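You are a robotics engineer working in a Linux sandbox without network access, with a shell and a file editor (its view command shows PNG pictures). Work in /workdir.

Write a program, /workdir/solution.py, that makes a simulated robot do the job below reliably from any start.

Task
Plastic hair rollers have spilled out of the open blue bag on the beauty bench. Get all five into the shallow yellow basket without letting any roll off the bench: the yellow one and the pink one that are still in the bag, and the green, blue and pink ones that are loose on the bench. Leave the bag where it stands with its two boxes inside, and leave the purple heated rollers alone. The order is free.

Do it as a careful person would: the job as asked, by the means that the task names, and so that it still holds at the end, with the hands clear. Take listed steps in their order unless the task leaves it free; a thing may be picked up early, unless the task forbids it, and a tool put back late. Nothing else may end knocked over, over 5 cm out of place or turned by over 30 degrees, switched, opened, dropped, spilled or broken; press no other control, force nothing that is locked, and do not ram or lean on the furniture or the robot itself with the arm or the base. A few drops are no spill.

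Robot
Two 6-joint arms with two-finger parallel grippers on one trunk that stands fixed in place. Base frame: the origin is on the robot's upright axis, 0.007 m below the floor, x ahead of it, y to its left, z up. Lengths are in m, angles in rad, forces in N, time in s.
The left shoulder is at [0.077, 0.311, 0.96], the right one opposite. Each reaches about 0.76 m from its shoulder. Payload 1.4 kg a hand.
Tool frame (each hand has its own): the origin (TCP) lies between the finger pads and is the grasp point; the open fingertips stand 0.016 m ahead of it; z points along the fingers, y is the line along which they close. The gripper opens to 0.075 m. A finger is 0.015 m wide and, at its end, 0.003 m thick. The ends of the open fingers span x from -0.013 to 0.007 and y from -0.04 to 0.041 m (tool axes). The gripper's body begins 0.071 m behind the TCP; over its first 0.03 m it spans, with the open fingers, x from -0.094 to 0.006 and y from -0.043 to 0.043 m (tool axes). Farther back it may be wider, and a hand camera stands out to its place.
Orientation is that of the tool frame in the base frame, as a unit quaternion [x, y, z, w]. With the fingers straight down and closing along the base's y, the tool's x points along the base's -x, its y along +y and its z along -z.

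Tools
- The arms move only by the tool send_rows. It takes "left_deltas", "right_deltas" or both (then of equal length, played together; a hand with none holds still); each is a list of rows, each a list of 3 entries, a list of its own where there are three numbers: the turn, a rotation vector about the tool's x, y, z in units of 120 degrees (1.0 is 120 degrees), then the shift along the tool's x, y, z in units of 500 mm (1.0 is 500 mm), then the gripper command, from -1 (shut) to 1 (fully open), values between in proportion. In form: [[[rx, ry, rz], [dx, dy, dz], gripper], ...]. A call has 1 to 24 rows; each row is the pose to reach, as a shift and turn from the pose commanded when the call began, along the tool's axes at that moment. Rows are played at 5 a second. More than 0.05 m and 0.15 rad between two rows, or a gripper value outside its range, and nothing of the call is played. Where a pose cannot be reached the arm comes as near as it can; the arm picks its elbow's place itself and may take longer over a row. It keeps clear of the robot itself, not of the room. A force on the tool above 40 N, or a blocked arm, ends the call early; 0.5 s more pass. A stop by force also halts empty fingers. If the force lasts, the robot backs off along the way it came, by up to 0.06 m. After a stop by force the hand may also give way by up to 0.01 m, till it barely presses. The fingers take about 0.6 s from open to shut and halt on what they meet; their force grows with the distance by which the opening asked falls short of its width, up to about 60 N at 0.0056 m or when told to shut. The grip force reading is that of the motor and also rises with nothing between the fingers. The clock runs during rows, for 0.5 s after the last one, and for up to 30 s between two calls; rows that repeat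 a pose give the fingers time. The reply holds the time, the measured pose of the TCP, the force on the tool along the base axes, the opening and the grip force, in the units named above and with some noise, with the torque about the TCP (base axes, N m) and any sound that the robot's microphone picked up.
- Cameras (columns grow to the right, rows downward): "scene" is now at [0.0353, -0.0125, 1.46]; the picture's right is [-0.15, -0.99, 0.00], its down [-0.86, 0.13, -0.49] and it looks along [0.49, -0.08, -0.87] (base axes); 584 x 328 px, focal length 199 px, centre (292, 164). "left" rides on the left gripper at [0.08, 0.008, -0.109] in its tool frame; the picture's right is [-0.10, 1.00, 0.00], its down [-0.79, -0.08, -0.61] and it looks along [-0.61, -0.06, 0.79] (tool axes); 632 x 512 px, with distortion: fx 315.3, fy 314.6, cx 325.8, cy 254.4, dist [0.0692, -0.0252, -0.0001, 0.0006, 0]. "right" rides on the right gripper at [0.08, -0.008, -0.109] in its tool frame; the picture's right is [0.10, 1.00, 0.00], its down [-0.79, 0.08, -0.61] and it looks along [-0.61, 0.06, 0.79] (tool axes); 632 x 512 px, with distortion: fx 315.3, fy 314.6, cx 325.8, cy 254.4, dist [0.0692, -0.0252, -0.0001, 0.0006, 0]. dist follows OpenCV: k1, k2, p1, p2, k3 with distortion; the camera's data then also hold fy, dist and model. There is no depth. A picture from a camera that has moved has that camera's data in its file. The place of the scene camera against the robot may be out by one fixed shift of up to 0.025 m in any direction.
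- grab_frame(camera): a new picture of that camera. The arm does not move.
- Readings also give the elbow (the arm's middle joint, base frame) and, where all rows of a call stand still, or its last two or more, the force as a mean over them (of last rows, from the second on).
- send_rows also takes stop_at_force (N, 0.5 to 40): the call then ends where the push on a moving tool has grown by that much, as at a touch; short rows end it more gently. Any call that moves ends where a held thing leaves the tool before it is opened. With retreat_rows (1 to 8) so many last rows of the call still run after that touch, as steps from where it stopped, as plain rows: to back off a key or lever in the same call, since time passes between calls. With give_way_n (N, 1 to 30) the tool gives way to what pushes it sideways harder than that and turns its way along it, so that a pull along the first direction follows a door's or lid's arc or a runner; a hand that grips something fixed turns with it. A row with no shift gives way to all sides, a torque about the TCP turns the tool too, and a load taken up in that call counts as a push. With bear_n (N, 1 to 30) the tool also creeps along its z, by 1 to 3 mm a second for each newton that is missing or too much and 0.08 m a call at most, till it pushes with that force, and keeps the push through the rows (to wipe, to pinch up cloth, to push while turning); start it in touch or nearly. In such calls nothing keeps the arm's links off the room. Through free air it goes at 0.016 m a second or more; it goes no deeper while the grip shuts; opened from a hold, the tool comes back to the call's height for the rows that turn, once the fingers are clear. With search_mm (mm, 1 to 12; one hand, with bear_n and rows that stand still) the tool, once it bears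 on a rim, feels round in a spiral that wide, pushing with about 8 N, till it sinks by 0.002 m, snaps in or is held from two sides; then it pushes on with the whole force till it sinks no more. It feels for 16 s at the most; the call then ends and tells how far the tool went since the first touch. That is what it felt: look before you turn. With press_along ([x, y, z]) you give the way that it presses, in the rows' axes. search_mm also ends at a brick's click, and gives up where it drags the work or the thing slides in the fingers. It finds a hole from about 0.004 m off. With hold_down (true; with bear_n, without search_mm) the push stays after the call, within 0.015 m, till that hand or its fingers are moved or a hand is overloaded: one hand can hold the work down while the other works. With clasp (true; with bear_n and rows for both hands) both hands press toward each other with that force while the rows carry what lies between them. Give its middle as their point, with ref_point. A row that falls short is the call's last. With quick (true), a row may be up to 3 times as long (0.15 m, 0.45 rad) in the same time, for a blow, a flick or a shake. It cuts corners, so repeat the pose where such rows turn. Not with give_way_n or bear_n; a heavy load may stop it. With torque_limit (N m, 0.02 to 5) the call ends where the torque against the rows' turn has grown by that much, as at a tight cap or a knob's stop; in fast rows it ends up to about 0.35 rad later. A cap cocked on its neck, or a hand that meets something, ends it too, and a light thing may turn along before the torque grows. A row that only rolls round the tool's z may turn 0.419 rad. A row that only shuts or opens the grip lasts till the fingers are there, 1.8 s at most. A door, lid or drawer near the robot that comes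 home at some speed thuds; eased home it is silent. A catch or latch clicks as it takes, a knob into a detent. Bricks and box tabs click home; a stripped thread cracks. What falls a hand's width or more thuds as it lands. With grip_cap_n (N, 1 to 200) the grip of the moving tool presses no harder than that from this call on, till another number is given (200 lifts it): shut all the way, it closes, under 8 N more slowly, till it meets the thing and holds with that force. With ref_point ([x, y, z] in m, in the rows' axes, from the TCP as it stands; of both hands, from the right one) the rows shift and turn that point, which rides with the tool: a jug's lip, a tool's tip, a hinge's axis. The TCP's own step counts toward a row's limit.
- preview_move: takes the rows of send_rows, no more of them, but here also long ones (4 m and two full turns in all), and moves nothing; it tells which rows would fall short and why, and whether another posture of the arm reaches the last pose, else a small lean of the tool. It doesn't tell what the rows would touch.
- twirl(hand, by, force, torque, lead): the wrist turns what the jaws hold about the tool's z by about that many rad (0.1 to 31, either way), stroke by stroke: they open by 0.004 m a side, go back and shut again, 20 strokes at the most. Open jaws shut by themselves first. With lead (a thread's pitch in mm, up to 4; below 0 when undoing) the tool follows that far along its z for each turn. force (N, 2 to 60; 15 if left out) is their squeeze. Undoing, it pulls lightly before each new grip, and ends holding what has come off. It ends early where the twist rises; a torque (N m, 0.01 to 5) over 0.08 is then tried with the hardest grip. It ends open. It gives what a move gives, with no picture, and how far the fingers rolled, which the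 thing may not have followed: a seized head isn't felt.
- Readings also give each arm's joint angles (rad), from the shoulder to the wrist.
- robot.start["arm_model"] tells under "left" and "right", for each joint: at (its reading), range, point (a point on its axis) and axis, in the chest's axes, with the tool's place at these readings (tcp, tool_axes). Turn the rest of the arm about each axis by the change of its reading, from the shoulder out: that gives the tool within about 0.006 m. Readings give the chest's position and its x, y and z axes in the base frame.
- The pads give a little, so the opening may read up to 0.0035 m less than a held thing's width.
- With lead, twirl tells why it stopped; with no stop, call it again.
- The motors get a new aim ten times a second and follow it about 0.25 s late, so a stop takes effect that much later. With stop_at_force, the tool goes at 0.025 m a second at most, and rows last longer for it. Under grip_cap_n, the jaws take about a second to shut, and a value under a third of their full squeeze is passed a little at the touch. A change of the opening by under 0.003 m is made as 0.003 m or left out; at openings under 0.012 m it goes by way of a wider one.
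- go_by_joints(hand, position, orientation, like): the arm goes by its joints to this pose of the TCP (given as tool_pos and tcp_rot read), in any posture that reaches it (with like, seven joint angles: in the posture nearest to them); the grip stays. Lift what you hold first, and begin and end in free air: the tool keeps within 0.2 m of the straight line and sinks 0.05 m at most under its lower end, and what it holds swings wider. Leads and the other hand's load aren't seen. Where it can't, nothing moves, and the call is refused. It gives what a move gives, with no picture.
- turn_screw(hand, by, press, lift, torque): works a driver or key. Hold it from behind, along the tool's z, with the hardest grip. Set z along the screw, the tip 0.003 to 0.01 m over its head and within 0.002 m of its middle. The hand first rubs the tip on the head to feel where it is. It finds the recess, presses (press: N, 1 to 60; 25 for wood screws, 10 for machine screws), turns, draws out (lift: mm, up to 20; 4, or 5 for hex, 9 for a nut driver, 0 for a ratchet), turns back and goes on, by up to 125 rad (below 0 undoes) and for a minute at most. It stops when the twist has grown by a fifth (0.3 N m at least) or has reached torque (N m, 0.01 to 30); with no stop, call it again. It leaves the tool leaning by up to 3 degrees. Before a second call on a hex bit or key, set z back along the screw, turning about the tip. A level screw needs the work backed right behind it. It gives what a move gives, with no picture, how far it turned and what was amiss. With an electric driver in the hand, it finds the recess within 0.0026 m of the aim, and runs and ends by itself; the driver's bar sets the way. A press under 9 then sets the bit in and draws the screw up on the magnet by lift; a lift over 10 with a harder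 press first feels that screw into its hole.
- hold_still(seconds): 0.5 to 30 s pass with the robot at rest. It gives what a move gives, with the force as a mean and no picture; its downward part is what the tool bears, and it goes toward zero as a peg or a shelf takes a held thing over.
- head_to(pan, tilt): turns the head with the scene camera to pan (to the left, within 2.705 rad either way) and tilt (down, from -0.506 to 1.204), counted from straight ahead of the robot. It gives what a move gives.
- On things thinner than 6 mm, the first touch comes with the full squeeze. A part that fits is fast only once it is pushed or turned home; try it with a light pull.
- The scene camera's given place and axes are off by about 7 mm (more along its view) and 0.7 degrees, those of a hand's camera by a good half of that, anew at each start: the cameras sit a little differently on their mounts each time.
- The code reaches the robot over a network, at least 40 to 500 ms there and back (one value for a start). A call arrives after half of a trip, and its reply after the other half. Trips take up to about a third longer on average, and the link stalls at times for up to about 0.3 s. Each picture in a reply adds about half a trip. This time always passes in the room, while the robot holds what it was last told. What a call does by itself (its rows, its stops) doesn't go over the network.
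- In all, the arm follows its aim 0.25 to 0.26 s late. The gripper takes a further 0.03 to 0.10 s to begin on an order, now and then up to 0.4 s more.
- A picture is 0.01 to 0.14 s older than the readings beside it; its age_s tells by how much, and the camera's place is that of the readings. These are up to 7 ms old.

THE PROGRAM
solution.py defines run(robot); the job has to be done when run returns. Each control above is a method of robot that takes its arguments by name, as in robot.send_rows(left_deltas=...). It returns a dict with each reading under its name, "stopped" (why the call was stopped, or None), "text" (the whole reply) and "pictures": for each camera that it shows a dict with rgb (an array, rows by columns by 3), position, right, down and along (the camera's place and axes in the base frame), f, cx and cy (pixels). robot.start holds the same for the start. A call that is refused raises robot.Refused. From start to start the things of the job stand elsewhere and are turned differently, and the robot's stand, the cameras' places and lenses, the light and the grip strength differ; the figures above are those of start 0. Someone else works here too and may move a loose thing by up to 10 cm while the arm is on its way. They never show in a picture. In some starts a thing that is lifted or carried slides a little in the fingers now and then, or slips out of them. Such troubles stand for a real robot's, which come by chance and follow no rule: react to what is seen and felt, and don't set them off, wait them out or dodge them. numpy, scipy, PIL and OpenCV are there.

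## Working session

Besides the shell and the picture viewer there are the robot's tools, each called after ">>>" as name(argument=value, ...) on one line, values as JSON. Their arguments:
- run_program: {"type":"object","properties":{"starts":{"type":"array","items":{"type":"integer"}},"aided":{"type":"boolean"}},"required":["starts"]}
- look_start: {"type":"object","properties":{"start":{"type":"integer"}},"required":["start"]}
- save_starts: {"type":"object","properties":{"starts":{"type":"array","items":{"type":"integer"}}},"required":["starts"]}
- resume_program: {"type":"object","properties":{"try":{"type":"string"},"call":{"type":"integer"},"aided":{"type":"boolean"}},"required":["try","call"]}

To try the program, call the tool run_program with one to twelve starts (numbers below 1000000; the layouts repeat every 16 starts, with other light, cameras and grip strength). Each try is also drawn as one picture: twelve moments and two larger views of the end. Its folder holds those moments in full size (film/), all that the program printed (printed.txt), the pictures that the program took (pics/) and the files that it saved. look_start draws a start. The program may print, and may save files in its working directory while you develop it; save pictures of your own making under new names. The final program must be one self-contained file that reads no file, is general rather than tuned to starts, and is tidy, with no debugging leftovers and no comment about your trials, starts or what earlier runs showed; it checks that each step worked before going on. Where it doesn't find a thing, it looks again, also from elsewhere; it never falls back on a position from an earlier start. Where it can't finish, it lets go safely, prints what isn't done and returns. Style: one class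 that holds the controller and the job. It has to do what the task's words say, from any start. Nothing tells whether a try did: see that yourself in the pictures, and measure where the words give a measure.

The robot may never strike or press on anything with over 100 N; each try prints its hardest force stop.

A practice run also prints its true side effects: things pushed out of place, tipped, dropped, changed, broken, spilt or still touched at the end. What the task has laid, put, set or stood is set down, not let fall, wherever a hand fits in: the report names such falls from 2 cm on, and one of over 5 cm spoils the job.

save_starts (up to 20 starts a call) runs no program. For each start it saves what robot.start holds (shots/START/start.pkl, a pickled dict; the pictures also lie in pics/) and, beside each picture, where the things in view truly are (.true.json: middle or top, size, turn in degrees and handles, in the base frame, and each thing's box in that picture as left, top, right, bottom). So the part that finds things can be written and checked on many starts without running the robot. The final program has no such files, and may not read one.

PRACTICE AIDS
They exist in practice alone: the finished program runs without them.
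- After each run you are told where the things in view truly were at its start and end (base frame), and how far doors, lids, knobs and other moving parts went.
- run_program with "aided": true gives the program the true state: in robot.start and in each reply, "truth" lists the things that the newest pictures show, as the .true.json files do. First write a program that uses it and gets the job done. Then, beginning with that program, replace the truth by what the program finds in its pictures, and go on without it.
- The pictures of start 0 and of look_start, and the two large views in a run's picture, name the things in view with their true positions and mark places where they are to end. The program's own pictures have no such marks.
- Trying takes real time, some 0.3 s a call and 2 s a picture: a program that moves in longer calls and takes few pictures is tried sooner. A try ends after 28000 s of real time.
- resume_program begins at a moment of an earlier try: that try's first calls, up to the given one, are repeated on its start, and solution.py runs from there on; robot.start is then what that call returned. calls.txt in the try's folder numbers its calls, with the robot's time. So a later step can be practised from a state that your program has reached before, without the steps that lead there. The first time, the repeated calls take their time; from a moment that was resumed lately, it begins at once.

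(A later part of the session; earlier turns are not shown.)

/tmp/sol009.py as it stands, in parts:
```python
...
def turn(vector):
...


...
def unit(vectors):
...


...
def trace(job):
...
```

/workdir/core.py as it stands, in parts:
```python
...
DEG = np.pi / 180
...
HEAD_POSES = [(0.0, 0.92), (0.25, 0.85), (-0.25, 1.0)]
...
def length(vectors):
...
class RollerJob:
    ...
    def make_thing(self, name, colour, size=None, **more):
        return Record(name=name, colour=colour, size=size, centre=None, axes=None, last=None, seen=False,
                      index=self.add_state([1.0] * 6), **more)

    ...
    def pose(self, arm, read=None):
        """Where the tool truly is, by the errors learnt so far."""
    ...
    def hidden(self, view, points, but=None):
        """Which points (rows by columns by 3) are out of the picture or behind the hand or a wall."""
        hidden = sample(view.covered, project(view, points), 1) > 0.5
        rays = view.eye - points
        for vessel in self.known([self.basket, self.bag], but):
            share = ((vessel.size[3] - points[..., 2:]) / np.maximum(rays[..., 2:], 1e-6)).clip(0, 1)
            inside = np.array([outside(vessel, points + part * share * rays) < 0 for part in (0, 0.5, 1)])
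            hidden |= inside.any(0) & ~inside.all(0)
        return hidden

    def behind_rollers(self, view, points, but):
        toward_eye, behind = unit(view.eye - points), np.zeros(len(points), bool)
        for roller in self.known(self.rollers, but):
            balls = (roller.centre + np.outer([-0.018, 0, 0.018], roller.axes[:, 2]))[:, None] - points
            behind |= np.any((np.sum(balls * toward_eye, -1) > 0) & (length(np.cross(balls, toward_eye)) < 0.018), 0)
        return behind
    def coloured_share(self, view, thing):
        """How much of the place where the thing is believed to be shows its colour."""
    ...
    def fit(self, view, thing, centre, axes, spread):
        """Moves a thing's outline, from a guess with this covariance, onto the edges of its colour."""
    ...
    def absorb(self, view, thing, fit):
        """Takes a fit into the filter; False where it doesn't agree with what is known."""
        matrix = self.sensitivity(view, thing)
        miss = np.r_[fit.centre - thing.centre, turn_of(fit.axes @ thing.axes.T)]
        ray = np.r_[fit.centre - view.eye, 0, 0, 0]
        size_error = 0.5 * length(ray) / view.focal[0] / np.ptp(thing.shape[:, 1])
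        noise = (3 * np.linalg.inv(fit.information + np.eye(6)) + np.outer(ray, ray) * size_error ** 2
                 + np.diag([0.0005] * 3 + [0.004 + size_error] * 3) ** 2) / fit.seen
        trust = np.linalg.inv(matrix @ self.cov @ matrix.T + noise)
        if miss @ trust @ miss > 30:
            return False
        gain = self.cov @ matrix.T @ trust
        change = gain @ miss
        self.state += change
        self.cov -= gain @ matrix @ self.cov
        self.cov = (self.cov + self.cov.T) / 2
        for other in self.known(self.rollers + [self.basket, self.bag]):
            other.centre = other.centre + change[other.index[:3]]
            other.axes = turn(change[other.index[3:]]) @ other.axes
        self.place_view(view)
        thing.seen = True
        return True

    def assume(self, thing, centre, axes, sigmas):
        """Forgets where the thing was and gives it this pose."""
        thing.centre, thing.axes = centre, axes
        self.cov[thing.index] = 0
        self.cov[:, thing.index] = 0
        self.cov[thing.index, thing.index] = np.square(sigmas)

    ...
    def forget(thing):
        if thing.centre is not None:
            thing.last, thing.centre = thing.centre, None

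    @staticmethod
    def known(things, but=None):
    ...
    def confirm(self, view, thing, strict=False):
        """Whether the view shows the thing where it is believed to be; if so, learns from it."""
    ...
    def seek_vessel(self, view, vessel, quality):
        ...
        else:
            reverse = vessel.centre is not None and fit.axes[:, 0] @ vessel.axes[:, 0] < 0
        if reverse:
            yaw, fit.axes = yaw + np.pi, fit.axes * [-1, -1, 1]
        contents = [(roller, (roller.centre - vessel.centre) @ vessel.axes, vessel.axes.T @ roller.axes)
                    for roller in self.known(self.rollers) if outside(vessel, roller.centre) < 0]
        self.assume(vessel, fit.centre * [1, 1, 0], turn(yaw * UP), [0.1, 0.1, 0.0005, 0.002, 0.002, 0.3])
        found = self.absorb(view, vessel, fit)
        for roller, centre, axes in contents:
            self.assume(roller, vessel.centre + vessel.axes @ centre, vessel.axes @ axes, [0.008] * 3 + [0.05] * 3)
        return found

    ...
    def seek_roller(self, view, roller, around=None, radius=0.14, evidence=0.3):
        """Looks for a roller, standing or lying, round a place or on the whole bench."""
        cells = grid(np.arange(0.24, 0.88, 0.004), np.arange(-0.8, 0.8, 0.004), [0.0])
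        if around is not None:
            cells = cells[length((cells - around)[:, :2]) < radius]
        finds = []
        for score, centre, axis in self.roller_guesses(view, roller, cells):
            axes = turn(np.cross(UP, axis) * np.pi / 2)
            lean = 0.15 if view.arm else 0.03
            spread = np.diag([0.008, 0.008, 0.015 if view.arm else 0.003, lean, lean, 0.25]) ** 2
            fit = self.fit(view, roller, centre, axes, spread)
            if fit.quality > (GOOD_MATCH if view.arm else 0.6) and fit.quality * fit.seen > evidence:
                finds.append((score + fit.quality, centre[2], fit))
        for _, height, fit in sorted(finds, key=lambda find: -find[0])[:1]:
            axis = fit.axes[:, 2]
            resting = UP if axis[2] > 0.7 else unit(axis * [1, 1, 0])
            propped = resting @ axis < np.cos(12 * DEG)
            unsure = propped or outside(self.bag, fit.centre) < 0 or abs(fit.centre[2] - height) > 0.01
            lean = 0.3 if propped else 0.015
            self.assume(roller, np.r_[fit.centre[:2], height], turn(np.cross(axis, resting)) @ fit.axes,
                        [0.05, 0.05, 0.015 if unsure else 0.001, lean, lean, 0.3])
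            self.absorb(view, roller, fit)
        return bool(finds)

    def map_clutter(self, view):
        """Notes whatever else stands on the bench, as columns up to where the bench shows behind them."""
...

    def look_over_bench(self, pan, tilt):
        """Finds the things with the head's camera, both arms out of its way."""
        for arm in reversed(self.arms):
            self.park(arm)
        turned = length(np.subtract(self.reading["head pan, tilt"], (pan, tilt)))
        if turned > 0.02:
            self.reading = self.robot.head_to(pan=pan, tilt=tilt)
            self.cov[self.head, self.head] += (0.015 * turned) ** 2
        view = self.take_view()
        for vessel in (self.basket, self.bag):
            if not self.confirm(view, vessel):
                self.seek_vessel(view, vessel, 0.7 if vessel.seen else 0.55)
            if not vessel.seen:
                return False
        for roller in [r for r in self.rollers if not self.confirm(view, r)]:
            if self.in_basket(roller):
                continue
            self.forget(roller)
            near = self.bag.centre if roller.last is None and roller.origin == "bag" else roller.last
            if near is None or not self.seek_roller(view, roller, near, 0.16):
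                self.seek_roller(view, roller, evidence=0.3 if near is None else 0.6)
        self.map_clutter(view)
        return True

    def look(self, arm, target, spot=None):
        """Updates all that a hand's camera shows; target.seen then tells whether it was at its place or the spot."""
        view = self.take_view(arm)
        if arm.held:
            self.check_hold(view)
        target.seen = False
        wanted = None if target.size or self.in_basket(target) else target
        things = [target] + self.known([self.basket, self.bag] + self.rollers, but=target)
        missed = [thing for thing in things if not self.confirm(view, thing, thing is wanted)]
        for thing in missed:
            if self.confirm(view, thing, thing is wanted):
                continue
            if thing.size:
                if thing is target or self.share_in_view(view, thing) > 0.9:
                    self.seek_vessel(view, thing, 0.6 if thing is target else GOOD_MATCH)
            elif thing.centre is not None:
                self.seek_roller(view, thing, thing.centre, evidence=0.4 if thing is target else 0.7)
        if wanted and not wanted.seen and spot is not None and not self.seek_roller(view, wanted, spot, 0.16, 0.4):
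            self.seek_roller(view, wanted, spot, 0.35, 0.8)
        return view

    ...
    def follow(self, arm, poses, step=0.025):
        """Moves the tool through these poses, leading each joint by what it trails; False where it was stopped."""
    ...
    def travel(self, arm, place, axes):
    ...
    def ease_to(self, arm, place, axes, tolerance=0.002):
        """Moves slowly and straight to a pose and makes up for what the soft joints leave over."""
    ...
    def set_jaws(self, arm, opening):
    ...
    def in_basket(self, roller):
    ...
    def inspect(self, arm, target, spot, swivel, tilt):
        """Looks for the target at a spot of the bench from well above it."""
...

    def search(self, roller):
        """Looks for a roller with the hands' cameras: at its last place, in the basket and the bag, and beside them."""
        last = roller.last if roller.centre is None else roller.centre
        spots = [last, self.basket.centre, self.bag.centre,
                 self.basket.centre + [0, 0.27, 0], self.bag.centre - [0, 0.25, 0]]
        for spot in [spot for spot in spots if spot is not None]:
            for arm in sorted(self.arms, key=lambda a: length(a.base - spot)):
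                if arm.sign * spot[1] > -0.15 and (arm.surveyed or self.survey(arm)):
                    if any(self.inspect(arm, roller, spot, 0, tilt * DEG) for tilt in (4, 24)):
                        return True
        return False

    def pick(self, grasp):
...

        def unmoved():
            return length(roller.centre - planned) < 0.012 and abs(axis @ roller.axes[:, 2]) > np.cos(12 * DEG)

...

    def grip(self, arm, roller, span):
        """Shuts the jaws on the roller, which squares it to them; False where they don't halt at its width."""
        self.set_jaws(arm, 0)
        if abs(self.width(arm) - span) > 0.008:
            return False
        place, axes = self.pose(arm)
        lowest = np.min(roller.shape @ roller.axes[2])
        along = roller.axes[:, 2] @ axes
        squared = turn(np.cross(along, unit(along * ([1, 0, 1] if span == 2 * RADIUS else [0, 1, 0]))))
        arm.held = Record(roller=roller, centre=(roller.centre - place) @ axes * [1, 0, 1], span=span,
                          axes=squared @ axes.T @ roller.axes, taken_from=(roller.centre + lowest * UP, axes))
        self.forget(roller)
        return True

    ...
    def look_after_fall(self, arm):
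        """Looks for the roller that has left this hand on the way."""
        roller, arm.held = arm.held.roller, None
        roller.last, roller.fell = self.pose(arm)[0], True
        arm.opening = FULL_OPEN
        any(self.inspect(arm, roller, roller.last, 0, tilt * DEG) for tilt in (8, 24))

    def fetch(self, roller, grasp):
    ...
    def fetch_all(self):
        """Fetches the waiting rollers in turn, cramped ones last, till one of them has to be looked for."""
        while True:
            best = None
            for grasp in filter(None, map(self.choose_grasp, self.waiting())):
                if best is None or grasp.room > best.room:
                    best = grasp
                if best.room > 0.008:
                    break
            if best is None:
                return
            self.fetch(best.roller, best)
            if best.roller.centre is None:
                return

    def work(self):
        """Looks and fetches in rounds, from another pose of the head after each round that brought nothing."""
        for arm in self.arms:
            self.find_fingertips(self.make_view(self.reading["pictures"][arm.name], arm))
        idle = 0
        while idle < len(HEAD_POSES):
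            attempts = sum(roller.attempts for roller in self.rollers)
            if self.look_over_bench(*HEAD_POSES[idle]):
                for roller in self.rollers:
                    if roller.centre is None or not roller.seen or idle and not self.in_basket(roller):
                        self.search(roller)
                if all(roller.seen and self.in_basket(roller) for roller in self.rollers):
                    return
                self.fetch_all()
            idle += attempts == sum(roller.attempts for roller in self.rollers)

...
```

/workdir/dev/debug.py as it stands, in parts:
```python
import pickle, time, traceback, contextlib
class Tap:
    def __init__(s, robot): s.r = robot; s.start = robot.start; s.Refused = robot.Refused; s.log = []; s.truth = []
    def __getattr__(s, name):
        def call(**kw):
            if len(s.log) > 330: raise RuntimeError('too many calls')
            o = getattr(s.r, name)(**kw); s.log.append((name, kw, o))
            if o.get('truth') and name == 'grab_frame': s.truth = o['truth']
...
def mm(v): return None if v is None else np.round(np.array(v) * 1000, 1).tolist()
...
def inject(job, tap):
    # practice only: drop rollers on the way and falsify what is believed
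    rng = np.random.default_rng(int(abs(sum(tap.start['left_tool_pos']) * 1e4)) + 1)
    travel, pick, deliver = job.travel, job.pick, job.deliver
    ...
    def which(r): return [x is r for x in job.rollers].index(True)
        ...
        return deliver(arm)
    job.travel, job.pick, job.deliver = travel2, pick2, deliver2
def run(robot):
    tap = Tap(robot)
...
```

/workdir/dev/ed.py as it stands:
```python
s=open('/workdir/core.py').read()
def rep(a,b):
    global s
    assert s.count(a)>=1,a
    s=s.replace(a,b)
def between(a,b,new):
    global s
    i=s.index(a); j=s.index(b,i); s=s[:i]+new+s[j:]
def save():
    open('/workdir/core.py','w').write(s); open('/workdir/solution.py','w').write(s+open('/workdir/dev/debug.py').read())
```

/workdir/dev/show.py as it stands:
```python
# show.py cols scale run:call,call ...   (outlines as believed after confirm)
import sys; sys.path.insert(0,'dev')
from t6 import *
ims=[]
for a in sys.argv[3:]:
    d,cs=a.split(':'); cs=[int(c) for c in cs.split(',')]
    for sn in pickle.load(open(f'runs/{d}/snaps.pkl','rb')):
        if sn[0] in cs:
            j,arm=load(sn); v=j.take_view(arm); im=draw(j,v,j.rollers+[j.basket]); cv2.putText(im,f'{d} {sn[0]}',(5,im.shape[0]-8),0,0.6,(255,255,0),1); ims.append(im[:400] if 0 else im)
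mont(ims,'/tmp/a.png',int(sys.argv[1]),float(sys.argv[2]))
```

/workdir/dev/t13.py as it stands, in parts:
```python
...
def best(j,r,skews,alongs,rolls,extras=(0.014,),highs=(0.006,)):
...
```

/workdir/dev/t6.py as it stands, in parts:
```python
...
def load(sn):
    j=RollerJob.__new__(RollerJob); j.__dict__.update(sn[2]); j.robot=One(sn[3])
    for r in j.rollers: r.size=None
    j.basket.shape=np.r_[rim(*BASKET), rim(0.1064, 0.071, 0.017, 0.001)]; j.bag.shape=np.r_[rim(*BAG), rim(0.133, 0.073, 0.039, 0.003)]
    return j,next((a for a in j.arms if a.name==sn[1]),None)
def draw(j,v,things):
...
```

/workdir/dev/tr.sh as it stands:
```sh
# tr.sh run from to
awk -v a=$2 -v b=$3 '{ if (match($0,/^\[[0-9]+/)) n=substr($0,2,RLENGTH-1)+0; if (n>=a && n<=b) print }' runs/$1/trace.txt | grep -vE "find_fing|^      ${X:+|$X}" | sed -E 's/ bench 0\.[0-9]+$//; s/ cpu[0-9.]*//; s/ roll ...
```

View /tmp/a.png

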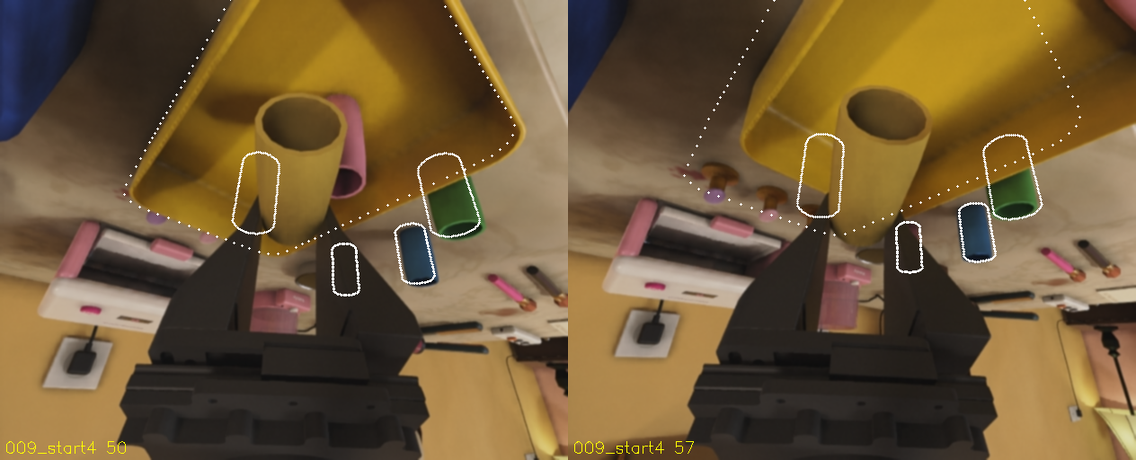

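```bash
cd /workdir && for s in 1 9 3 11 2 7 10; do echo "== $s"; grep -A3 "FAULT drop" runs/009_start$s/trace.txt | grep -E "FAULT|set_jaws" | sed -E 's/ cpu[0-9.]*//; s/ roller from the//' | cut -c1-70 | tr '\n' ' '; echo; done; bash dev/tr.sh 009_start11 28 130 | grep -E "yellow bag|yellow \[|yellow None|plan_way|STOP" | cut -c1-120 | head -50
```

```text
== 1
FAULT drop green bench [448.4, 257.2, 130.8] [52 t110.7] set_jaws 0.036 -> 0.0361 0.1N [53 t111.7] set_jaws 0.044 -> 0.0441 0.0N FAULT drop blue bench [455.1, 338.0, 148.5] [82 t159.1] set_jaws 0.036 -> 0.0359 0.0N 
== 9
FAULT drop green bench [427.6, 217.6, 109.8] [51 t115.1] set_jaws 0.036 -> 0.036 0.1N FAULT drop pink bench [589.1, 277.7, 85.0] [113 t233.4] set_jaws 0.036 -> 0.0359 0.2N [115 t237.8] set_jaws 0.000 -> 0.0 0.1N 
== 3
FAULT drop yellow bag [482.4, -248.5, 261.8] [32 t63.4] set_jaws 0.036 -> 0.0361 0.0N FAULT drop green bench [394.0, 145.5, 117.2] [51 t98.9] set_jaws 0.036 -> 0.0361 0.1N [53 t102.9] set_jaws 0.000 -> 0.0 43.1N 
== 11
FAULT drop yellow bag [449.4, -38.7, 264.8] [30 t79.8] set_jaws 0.036 -> 0.0364 0.0N FAULT drop blue bench [434.1, 301.3, 131.2] [90 t226.9] set_jaws 0.036 -> 0.0364 0.1N [91 t228.3] set_jaws 0.044 -> 0.0445 0.0N 
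== 2
FAULT drop green bench [460.0, 326.2, 131.7] [53 t109.1] set_jaws 0.036 -> 0.0357 0.0N [55 t113.2] set_jaws 0.000 -> 0.0 0.1N FAULT drop blue bench [556.1, 277.0, 103.5] [98 t184.7] set_jaws 0.036 -> 0.0355 0.0N [99 t186.0] set_jaws 0.044 -> 0.0435 0.0N 
== 7
FAULT drop green bench [520.5, 199.4, 144.8] [66 t146.0] set_jaws 0.036 -> 0.0362 0.1N FAULT drop pink bench [560.2, 100.4, 125.5] [98 t208.8] set_jaws 0.036 -> 0.0359 0.1N [99 t210.2] set_jaws 0.044 -> 0.044 0.2N 
== 10
FAULT drop pink bag [477.6, -133.4, 161.4] [15 t34.7] set_jaws 0.036 -> 0.036 0.1N [17 t38.9] set_jaws 0.000 -> 0.0004 0.1N FAULT drop blue bench [391.2, 209.5, 89.2] [63 t127.4] set_jaws 0.036 -> 0.0364 0.1N [65 t131.6] set_jaws 0.000 -> 0.0007 0.0N 
FAULT drop yellow bag [449, -38, 264]
[35] seek_roller True yellow [420, -117, 92] az-0.00 err[-7, -9, 5]
[35] look right True yellow [420, -117, 92] az-0.00 err[-7, -9, 5] | basket:0.76 bag:0.74 pink:0.78 green:1.00 blue:1.00
[35] fetch yellow bag False
[35] choose_grasp == yellow bag right head 53 tilt 22 open 0.060 off [12, 15, 6] room 8.6
[37] seek_roller True yellow [424, -115, 85] az-0.26 err[-4, -7, -1]
[37] look right True yellow [424, -115, 85] az-0.26 err[-4, -7, -1] | basket:0.88 bag:0.86 pink:0.92 green:1.00 blue:0.9
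[37] fetch yellow bag False
[37] choose_grasp == yellow bag right head 61 tilt 14 open 0.060 off [0, 0, 6] room 5.9
[40] choose_grasp == yellow bag right head 61 tilt 14 open 0.060 off [0, 0, 6] room 4.6
[42] choose_grasp == yellow bag right head 76 tilt 22 open 0.060 off [0, 0, 6] room 9.5
[46] look right False yellow [423, -116, 88] az-0.29 err[-4, -8, -1] | basket:0.84 bag:0.82 pink:0.89 blue:0.95 pink:0.9
[46] fetch yellow bag False
[51] look right False yellow None | basket:0.82 bag:0.91 pink:0.70 green:0.96 blue:1.00 pink:0.98
[53] look right False yellow None | basket:0.87 bag:0.82 pink:0.90 green:1.00 blue:1.00 pink:1.00
[57] look left False yellow None | basket:1.00 bag:0.82 pink:0.95
[59] look left False yellow None | basket:1.00 bag:0.79 pink:0.98
[61] seek_roller True yellow [421, -106, 95] az-0.00 err[-7, 1, 5]
[61] look left True yellow [421, -106, 95] az-0.00 err[-7, 1, 5] | basket:0.93 bag:0.82 pink:1.00 yellow:0.88
[61] search yellow bag True
[125] choose_grasp == yellow bag right head 67 tilt 22 open 0.060 off [3, 9, 5] room 12.8
[130] look right False yellow [418, -110, 92] az-0.01 err[-9, -2, 2] | basket:0.86 bag:0.87 pink:0.80 green:0.95 blue:0.
[130] fetch yellow bag False
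```

```bash
cd /workdir && python3 dev/show.py 3 0.75 009_start11:37,46,130; bash dev/tr.sh 009_start3 30 180 | grep -E "yellow bag|yellow \[|yellow None|plan_way|STOP" | cut -c1-100 | head -24;  bash dev/tr.sh 009_start9 44 58 | cut -c1-140
```

```text
FAULT drop yellow bag [482, -248, 261]
[37] look right False yellow None | basket:0.85 bag:0.88 pink:0.94
[39] look right False yellow None | basket:0.94 bag:0.84 pink:1.00 blue:0.98 pink:0.97
[39] fetch yellow bag False
[41] seek_roller True yellow [790, -712, 16] az-0.00 err[309, -470, -92]
[41] choose_grasp == yellow bag None
[43] choose_grasp == yellow bag None
[55] choose_grasp == yellow bag None
[57] choose_grasp == yellow bag None
[73] choose_grasp == yellow bag None
[86] choose_grasp == yellow bag None
[89] choose_grasp == yellow bag None
[93] look right False yellow None | 
[95] look right False yellow None | 
[98] look left False yellow None | basket:0.95 bag:0.91 pink:1.00 green:1.00 blue:1.00 pink:0.97
[100] look left False yellow None | basket:0.92 bag:0.80 pink:0.95 green:1.00 blue:1.00 pink:0.86
[103] look right False yellow None | basket:0.97 bag:0.91 pink:0.89 green:1.00 blue:0.93 pink:1.00
[105] look right False yellow None | basket:0.91 bag:0.75 pink:0.93 green:0.99 blue:0.90 pink:1.00
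[107] look right False yellow None | basket:0.98 bag:0.85 pink:0.88 blue:0.82
[109] look right False yellow None | basket:0.95 bag:0.82 pink:1.00 green:1.00 blue:0.84 pink:1.00
[112] look left False yellow None | basket:0.95 pink:0.93 green:0.99
[114] look left False yellow None | basket:1.00 bag:0.88 pink:0.97 green:0.93 blue:0.98 pink:0.80
[117] look right False yellow None | bag:0.71
[119] look right False yellow None | bag:0.74
[44] follow True [[371, 130, 268], [397, 225, 110], [397, 225, 110]] miss [-0, -0, 2] F [0, -0, 2] w 0.0632
[45] look left True green  [425, 218, 30] az1.00 err[-14, 2, 1] | green:1.00 basket:0.90 pink:0.97 yellow:0.78 blue:1.00
[46] follow True [[427, 218, 45]] miss [-0, -0, -0] F [-3, 0, 0] w 0.0632
[47] look left True green  [425, 218, 30] az1.00 err[-14, 2, 1] | green:0.97 basket:0.95 pink:0.72 blue:0.97
[48] set_jaws 0.000 -> 0.0299 14.2N
[49] follow True [[430, 217, 70]] miss [-2, 0, -0] F [0, 0, -1] w 0.0299
[49] choose_spot [14, 37, 4] head -74 tilt 34 room 13.5
[50] follow True [[428, 218, 90], [428, 218, 110]] miss [-1, 0, 0] F [-0, 0, -2] w 0.0299
FAULT drop green bench [427, 217, 109]
   NOTE 51 heard: thud
   SOUND 51 thud
[51] set_jaws 0.036 -> 0.036 0.1N
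   NOTE 52 heard: thud
   SOUND 52 thud
[52] set_jaws 0.044 -> 0.044 0.1N
[53] follow True [[436, 204, 111], [444, 191, 112]] miss [0, 1, -0] F [-4, 1, -1] w 0.044
[54] set_jaws 0.000 -> 0.0 0.0N
[55] follow True [[445, 191, 112], [413, 192, 233], [413, 192, 233]] miss [-0, -0, -0] F [-4, 2, -2] w 0.075
[56] look left False green  None | basket:0.97 bag:0.75 pink:0.99 blue:1.00 pink:0.95
[57] follow True [[415, 193, 232], [318, 219, 263], [318, 219, 263]] miss [0, -0, 1] F [2, -0, 2] w 0.075
[58] look left False green  None | basket:0.98 bag:0.76 pink:1.00 yellow:0.66 blue:1.00 pink:0.83
[58] look_after_fall None
[58] fetch green bench False
```

View /tmp/a.png

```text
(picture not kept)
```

```bash
cd /workdir && wc -l core.py && diff <(cat core.py dev/debug.py) solution.py && echo same && ls runs | tail -8 && python3 dev/show.py 3 0.75 009_start3:37,39,107 && sed -n '/def ease_to/,/def set_jaws/p' core.py
```

```text
1173 core.py
same
009_start1
009_start10
009_start11
009_start2
009_start3
009_start4
009_start7
009_start9
    def ease_to(self, arm, place, axes, tolerance=0.002):
        """Moves slowly and straight to a pose and makes up for what the soft joints leave over."""
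        for _ in range(3):
            if length(self.pose(arm)[0] - place) > tolerance and not self.follow(arm, [(place, axes)], 0.012):
                return False
        return length(self.pose(arm)[0] - place) < 0.008

    def set_jaws(self, arm, opening):
```

View /tmp/a.png

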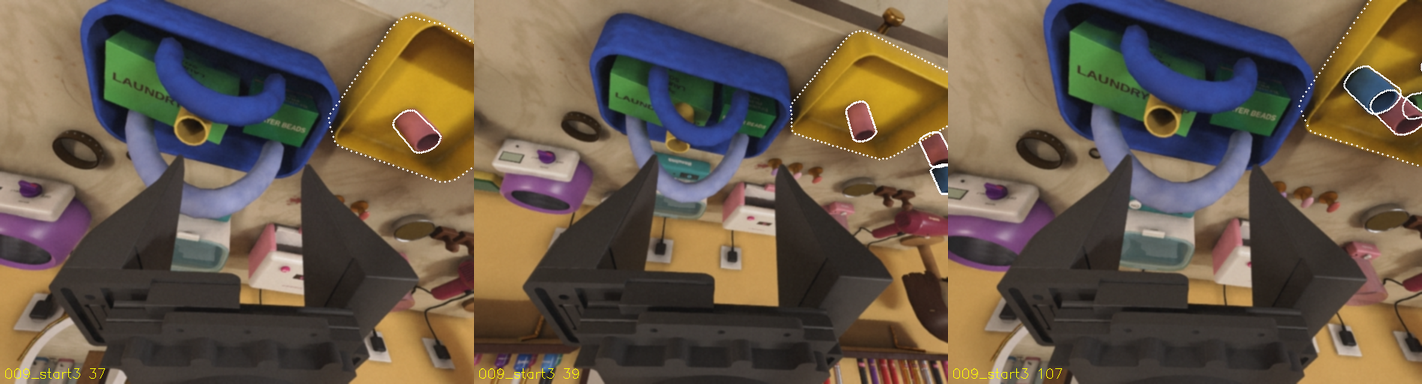

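```bash
cd /workdir && python3 - <<'E'
import re,glob,json
import numpy as np
S=[]
for f in sorted(glob.glob('runs/00[89]_*/trace.txt')):
    prev=None;acc=0
    for l in open(f):
        m=re.search(r'follow True (\[\[.*\]\]) miss (\[.*?\])',l)
        if m:
            P=np.array(json.loads(m.group(1)));e=np.array(json.loads(m.group(2)))
            if len(P)==1 and prev is not None and P[0,2]<=prev[2]+1:
                acc=acc+e if np.abs(P[0]-prev).max()<=1 else e
                S.append((round(float(np.linalg.norm(acc)),1),np.round(acc).tolist(),f[5:17],l[:5]))
            prev=P[-1]
        else: acc=0
S.sort(reverse=True); print(len(S),*S[:12],sep='\n')
E
python3 - <<'E'
import sys; sys.path.insert(0,'/workdir/dev')
from ed import *
between('''    def ease_to(self''','''    def set_jaws''','''    def ease_to(self, arm, place, axes, tolerance=0.002):
        """Moves slowly and straight to a pose and makes up for what the soft joints leave over.

        Where something holds the hand up, it takes the pressure off again and gives up.
        """
        start, strain = self.pose(arm)[0], np.zeros(3)
        legs = np.linspace(start, place, 2 + int(length(place - start) / 0.045))[1:]
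        for goal in [*legs, place, place]:
            if length(self.pose(arm)[0] - goal) > tolerance:
                if not self.follow(arm, [(goal, axes)], 0.012):
                    return False
                strain += self.pose(arm)[0] - goal
                if strain[2] > 0.014 or length(strain) > 0.022:
                    self.follow(arm, [(self.pose(arm)[0] + strain, axes)], 0.012)
                    return False
        return length(self.pose(arm)[0] - place) < 0.008

''')
rep('''        for roller, centre, axes in contents:
            self.assume(roller''','''        for roller, centre, axes in contents:
            if not self.confirm(view, roller, strict=True):
                self.assume(roller''')
rep('''            hidden |= inside.any(0) & ~inside.all(0)
        return hidden
''','''            hidden |= inside.any(0) & ~inside.all(0)
        for bag, (arch, thickness) in product(self.known([self.bag], but), self.handles):
            local, toward_eye = (points - bag.centre) @ bag.axes, rays @ bag.axes
            share = (arch.data[0, 1] - local[..., 1:2]) / (toward_eye[..., 1:2] + 1e-9)
            crossing = local + share.clip(0, 1) * toward_eye
            hidden |= arch.query(crossing, distance_upper_bound=thickness)[0] < thickness
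        return hidden
''')
rep('''behind the hand or a wall."""''','''behind the hand, a wall or a handle."""''')
rep('''self.seek_roller(view, thing, thing.centre, evidence=0.4 if thing is target else 0.7)''',
    '''evidence = 0.4 if thing is target else 0.5 if self.in_basket(thing) else 0.7
                self.seek_roller(view, thing, thing.centre, evidence=evidence)''')
rep('''        thing.seen = True
        return True''','''        thing.seen = True
        thing.proven |= length(ray) < 0.4 and fit.quality > 0.8 and fit.seen > 0.5
        return True''')
rep('''last=None, seen=False,
''','''last=None, seen=False, proven=False,
''')
rep('''        thing.centre, thing.axes = centre, axes
''','''        thing.centre, thing.axes, thing.proven = centre, axes, False
''')
rep('''            thing.last, thing.centre = thing.centre, None
''','''            thing.last, thing.centre, thing.proven = thing.centre, None, False
''')
rep('''        """Takes a fit into the filter; False where it doesn't agree with what is known."""''',
    '''        """Takes a fit into the filter; False where it doesn't agree with what is known.

        A good fit from close by proves that the thing is no lookalike.
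        """''')
between('''    def look_over_bench(self''','''        for arm in reversed''','''    def look_over_bench(self, pan, tilt, anywhere):
        """Finds the things with the head's camera, both arms out of its way; lost rollers near by or anywhere."""
''')
between('''            if self.in_basket(roller):
                continue
            self.forget(roller)''','''        self.map_clutter(view)''','''            if self.in_basket(roller):
                continue
            roller.seen = False
            if not roller.proven:
                self.forget(roller)
                near = self.bag.centre if roller.last is None and roller.origin == "bag" else roller.last
                if not self.seek_roller(view, roller, near, 0.16) and anywhere:
                    self.seek_roller(view, roller, evidence=0.6)
''')
rep('''self.look_over_bench(*HEAD_POSES[idle])''','''self.look_over_bench(*HEAD_POSES[idle], anywhere=idle > 0)''')
rep('''        if around is not None:
            cells =''','''        cells = cells[np.any([length(cells[:, :2] - arm.base[:2]) < 0.79 for arm in self.arms], 0)]
        if around is not None:
            cells =''')
rep('''"""Looks for a roller, standing or lying, round a place or on the whole bench."""''','''"""Looks for a roller, standing or lying, round a place or wherever the arms reach."""''')
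rep('''                    if any(self.inspect(arm, roller, spot, 0, tilt * DEG) for tilt in (4, 24)):
                        return True
        return False
''','''                    if self.look_round(arm, roller, spot):
                        return True
        roller.proven = False
        return False
''')
rep('''    def search(self, roller):''','''    def look_round(self, arm, roller, spot):
        return any(self.inspect(arm, roller, spot, swivel, tilt * DEG) for swivel, tilt in ((0, 6), (0.5, 24), (-0.5, 24)))

    def search(self, roller):''')
rep('''        any(self.inspect(arm, roller, roller.last, 0, tilt * DEG) for tilt in (8, 24))
''','''        self.look_round(arm, roller, roller.last)
''')
between('''        def unmoved():''','''    def grip(self''','''        def in_sight():
            view = self.look(arm, roller)
            return roller.seen or roller.proven and self.coloured_share(view, roller) > 0.6

        def unmoved():
            return length(roller.centre - planned) < 0.012 and abs(axis @ roller.axes[:, 2]) > np.cos(12 * DEG)

        arm.opening = grasp.opening
        if not self.travel(arm, above, axes):
            roller.seen = False
            return False
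        if not in_sight():
            if not roller.proven:
                roller.lookalikes.append(roller.centre)
            self.forget(roller)
            return False
        if not unmoved():
            return False
        roller.proven = True
        if (self.ease_to(arm, roller.centre + grasp.offset, axes, 0.005) and in_sight() and unmoved()
                and self.ease_to(arm, roller.centre + grasp.offset, axes)):
            if self.grip(arm, roller, grasp.span):
                return True
            self.set_jaws(arm, grasp.opening)
        self.follow(arm, [(above, axes)], 0.015)
        roller.seen = False
        return False

''')
rep('''            if best.roller.centre is None:
                return
''','''            if best.roller.centre is None or not best.roller.seen:
                return
''')
save()
E
sed -n '/def fetch(self/,/def run(self/p' core.py
```

```text
321
(151.1, [89.0, 36.0, 117.0], '009_start4/t', '[53 t')
(103.8, [57.0, 24.0, 84.0], '009_start4/t', '[52 t')
(52.6, [24.0, 12.0, 45.0], '009_start4/t', '[51 t')
(13.3, [-1.0, -1.0, -13.0], '008_start102', '[18 t')
(9.8, [0.0, 0.0, -10.0], '008_start102', '[17 t')
(8.6, [-0.0, 3.0, -8.0], '008_start0/t', '[54 t')
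(8.2, [-1.0, 2.0, -8.0], '009_start2/t', '[11 t')
(8.0, [2.0, -2.0, 8.0], '009_start1/t', '[34 t')
(7.7, [-2.0, -3.0, -7.0], '008_start8/t', '[67 t')
(7.2, [2.0, -2.0, 6.0], '009_start1/t', '[35 t')
(6.8, [-1.0, -0.0, -7.0], '008_start5/t', '[97 t')
(6.7, [-1.0, -3.0, -6.0], '008_start8/t', '[68 t')
    def fetch(self, roller, grasp):
        """One attempt at bringing a roller into the basket."""
        if not grasp.arm.surveyed:
            roller.attempts += not self.survey(grasp.arm)
            return
        arm = grasp.arm
        roller.attempts += 1
        self.make_room_for(arm)
        if not self.pick(grasp):
            return
        place, axes = self.pose(arm)
        self.follow(arm, [(place + grasp.lift, axes)], 0.012)
        for _ in range(3):
            if self.deliver(arm) or self.holds(arm) and self.put_back(arm):
                self.look(arm, roller)
                return
        if self.holds(arm):
            self.let_go(arm)
        self.look_after_fall(arm)

    def fetch_all(self):
        """Fetches the waiting rollers in turn, cramped ones last, till one of them has to be looked for."""
        while True:
            best = None
            for grasp in filter(None, map(self.choose_grasp, self.waiting())):
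                if best is None or grasp.room > best.room:
                    best = grasp
                if best.room > 0.008:
                    break
            if best is None:
                return
            self.fetch(best.roller, best)
            if best.roller.centre is None or not best.roller.seen:
                return

    def work(self):
        """Looks and fetches in rounds, from another pose of the head after each round that brought nothing."""
        for arm in self.arms:
            self.find_fingertips(self.make_view(self.reading["pictures"][arm.name], arm))
        idle = 0
        while idle < len(HEAD_POSES):
            attempts = sum(roller.attempts for roller in self.rollers)
            if self.look_over_bench(*HEAD_POSES[idle], anywhere=idle > 0):
                for roller in self.rollers:
                    if roller.centre is None or not roller.seen or idle and not self.in_basket(roller):
                        self.search(roller)
                if all(roller.seen and self.in_basket(roller) for roller in self.rollers):
                    return
                self.fetch_all()
            idle += attempts == sum(roller.attempts for roller in self.rollers)

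    def run(self):
```

```bash
cd /workdir && python3 - <<'E'
import sys; sys.path.insert(0,'/workdir/dev')
from ed import *
rep('''        for roller in self.rollers:
            roller.seen = False
        down''','''        for roller in filter(self.in_basket, self.rollers):
            roller.seen = False
        down''')
d=open('/workdir/dev/debug.py').read()
d=d.replace("    job.travel, job.pick, job.deliver = travel2, pick2, deliver2\n","""    grip = job.grip; slides = set(range(5)) - drops
    def grip2(arm, roller, span):
        ok = grip(arm, roller, span)
        if ok and which(roller) in slides:
            slides.discard(which(roller)); p, a = job.pose(arm); t = rng.uniform(-8, 20) * DEG if which(roller) > 1 else rng.uniform(-6, 10) * DEG
            s = np.r_[-rng.uniform(0, 0.006) * unit(a[:2, 2]), rng.uniform(0.002, 0.011)]; print('FAULT slide', roller.name, mm(s), round(t / DEG))
            job.set_jaws(arm, 0.05); job.follow(arm, [(p + s, a @ turn([0, -t, 0]))], 0.012); job.set_jaws(arm, 0)
        return ok
    job.travel, job.pick, job.deliver, job.grip = travel2, pick2, deliver2, grip2
""").replace("* 1e4)) + 1)","* 1e4)) + SEED)").replace("class Tap:","SEED = 1\nclass Tap:")
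open('/workdir/dev/debug.py','w').write(d)
save()
t=open('/workdir/dev/t6.py').read()
t=t.replace("    for r in j.rollers: r.size=None\n","    for r in j.rollers: r.size=None\n    for r in j.rollers+[j.basket,j.bag]: r.__dict__.setdefault('proven',False)\n")
open('/workdir/dev/t6.py','w').write(t)
E
cat > dev/t15.py <<'E'
# first look on all logged runs + the hidden yellow of 009_start3
import sys; sys.path.insert(0,'dev')
from t6 import *
from multiprocessing import Pool
def first(d):
    sn=pickle.load(open(d+'/snaps.pkl','rb')); j,_=load(sn[0]); ref,_=load(sn[1])
    j.look_over_bench(*HEAD_POSES[0],False)
    return d[5:],[None if a.centre is None else round(1000*length(a.centre-b.centre)) for a,b in zip(j.rollers+[j.basket,j.bag],ref.rollers+[ref.basket,ref.bag])]
for sn in pickle.load(open('runs/009_start3/snaps.pkl','rb')):
    if sn[0] in (37,39,98,100,103,105,107,109):
        j,arm=load(sn); r=j.rollers[1]; t=time.process_time(); j.look(arm,r,j.bag.centre); print(sn[0],r.seen,r.proven,mm(r.centre),round(time.process_time()-t,1))
for d,e in Pool(2).map(first,sorted(glob.glob('runs/00[6-9]_*'))):
    if None in e or max(e)>3: print(d,e)
E
python3 dev/t15.py
```

```text
37 False False None 0.4
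39 True False [483.5, -250.4, 110.1] 0.3
98 False False None 0.3
100 False False None 0.3
103 False False None 0.3
105 False False None 0.3
107 False False None 0.5
109 True False [483.1, -249.1, 111.0] 0.3
```

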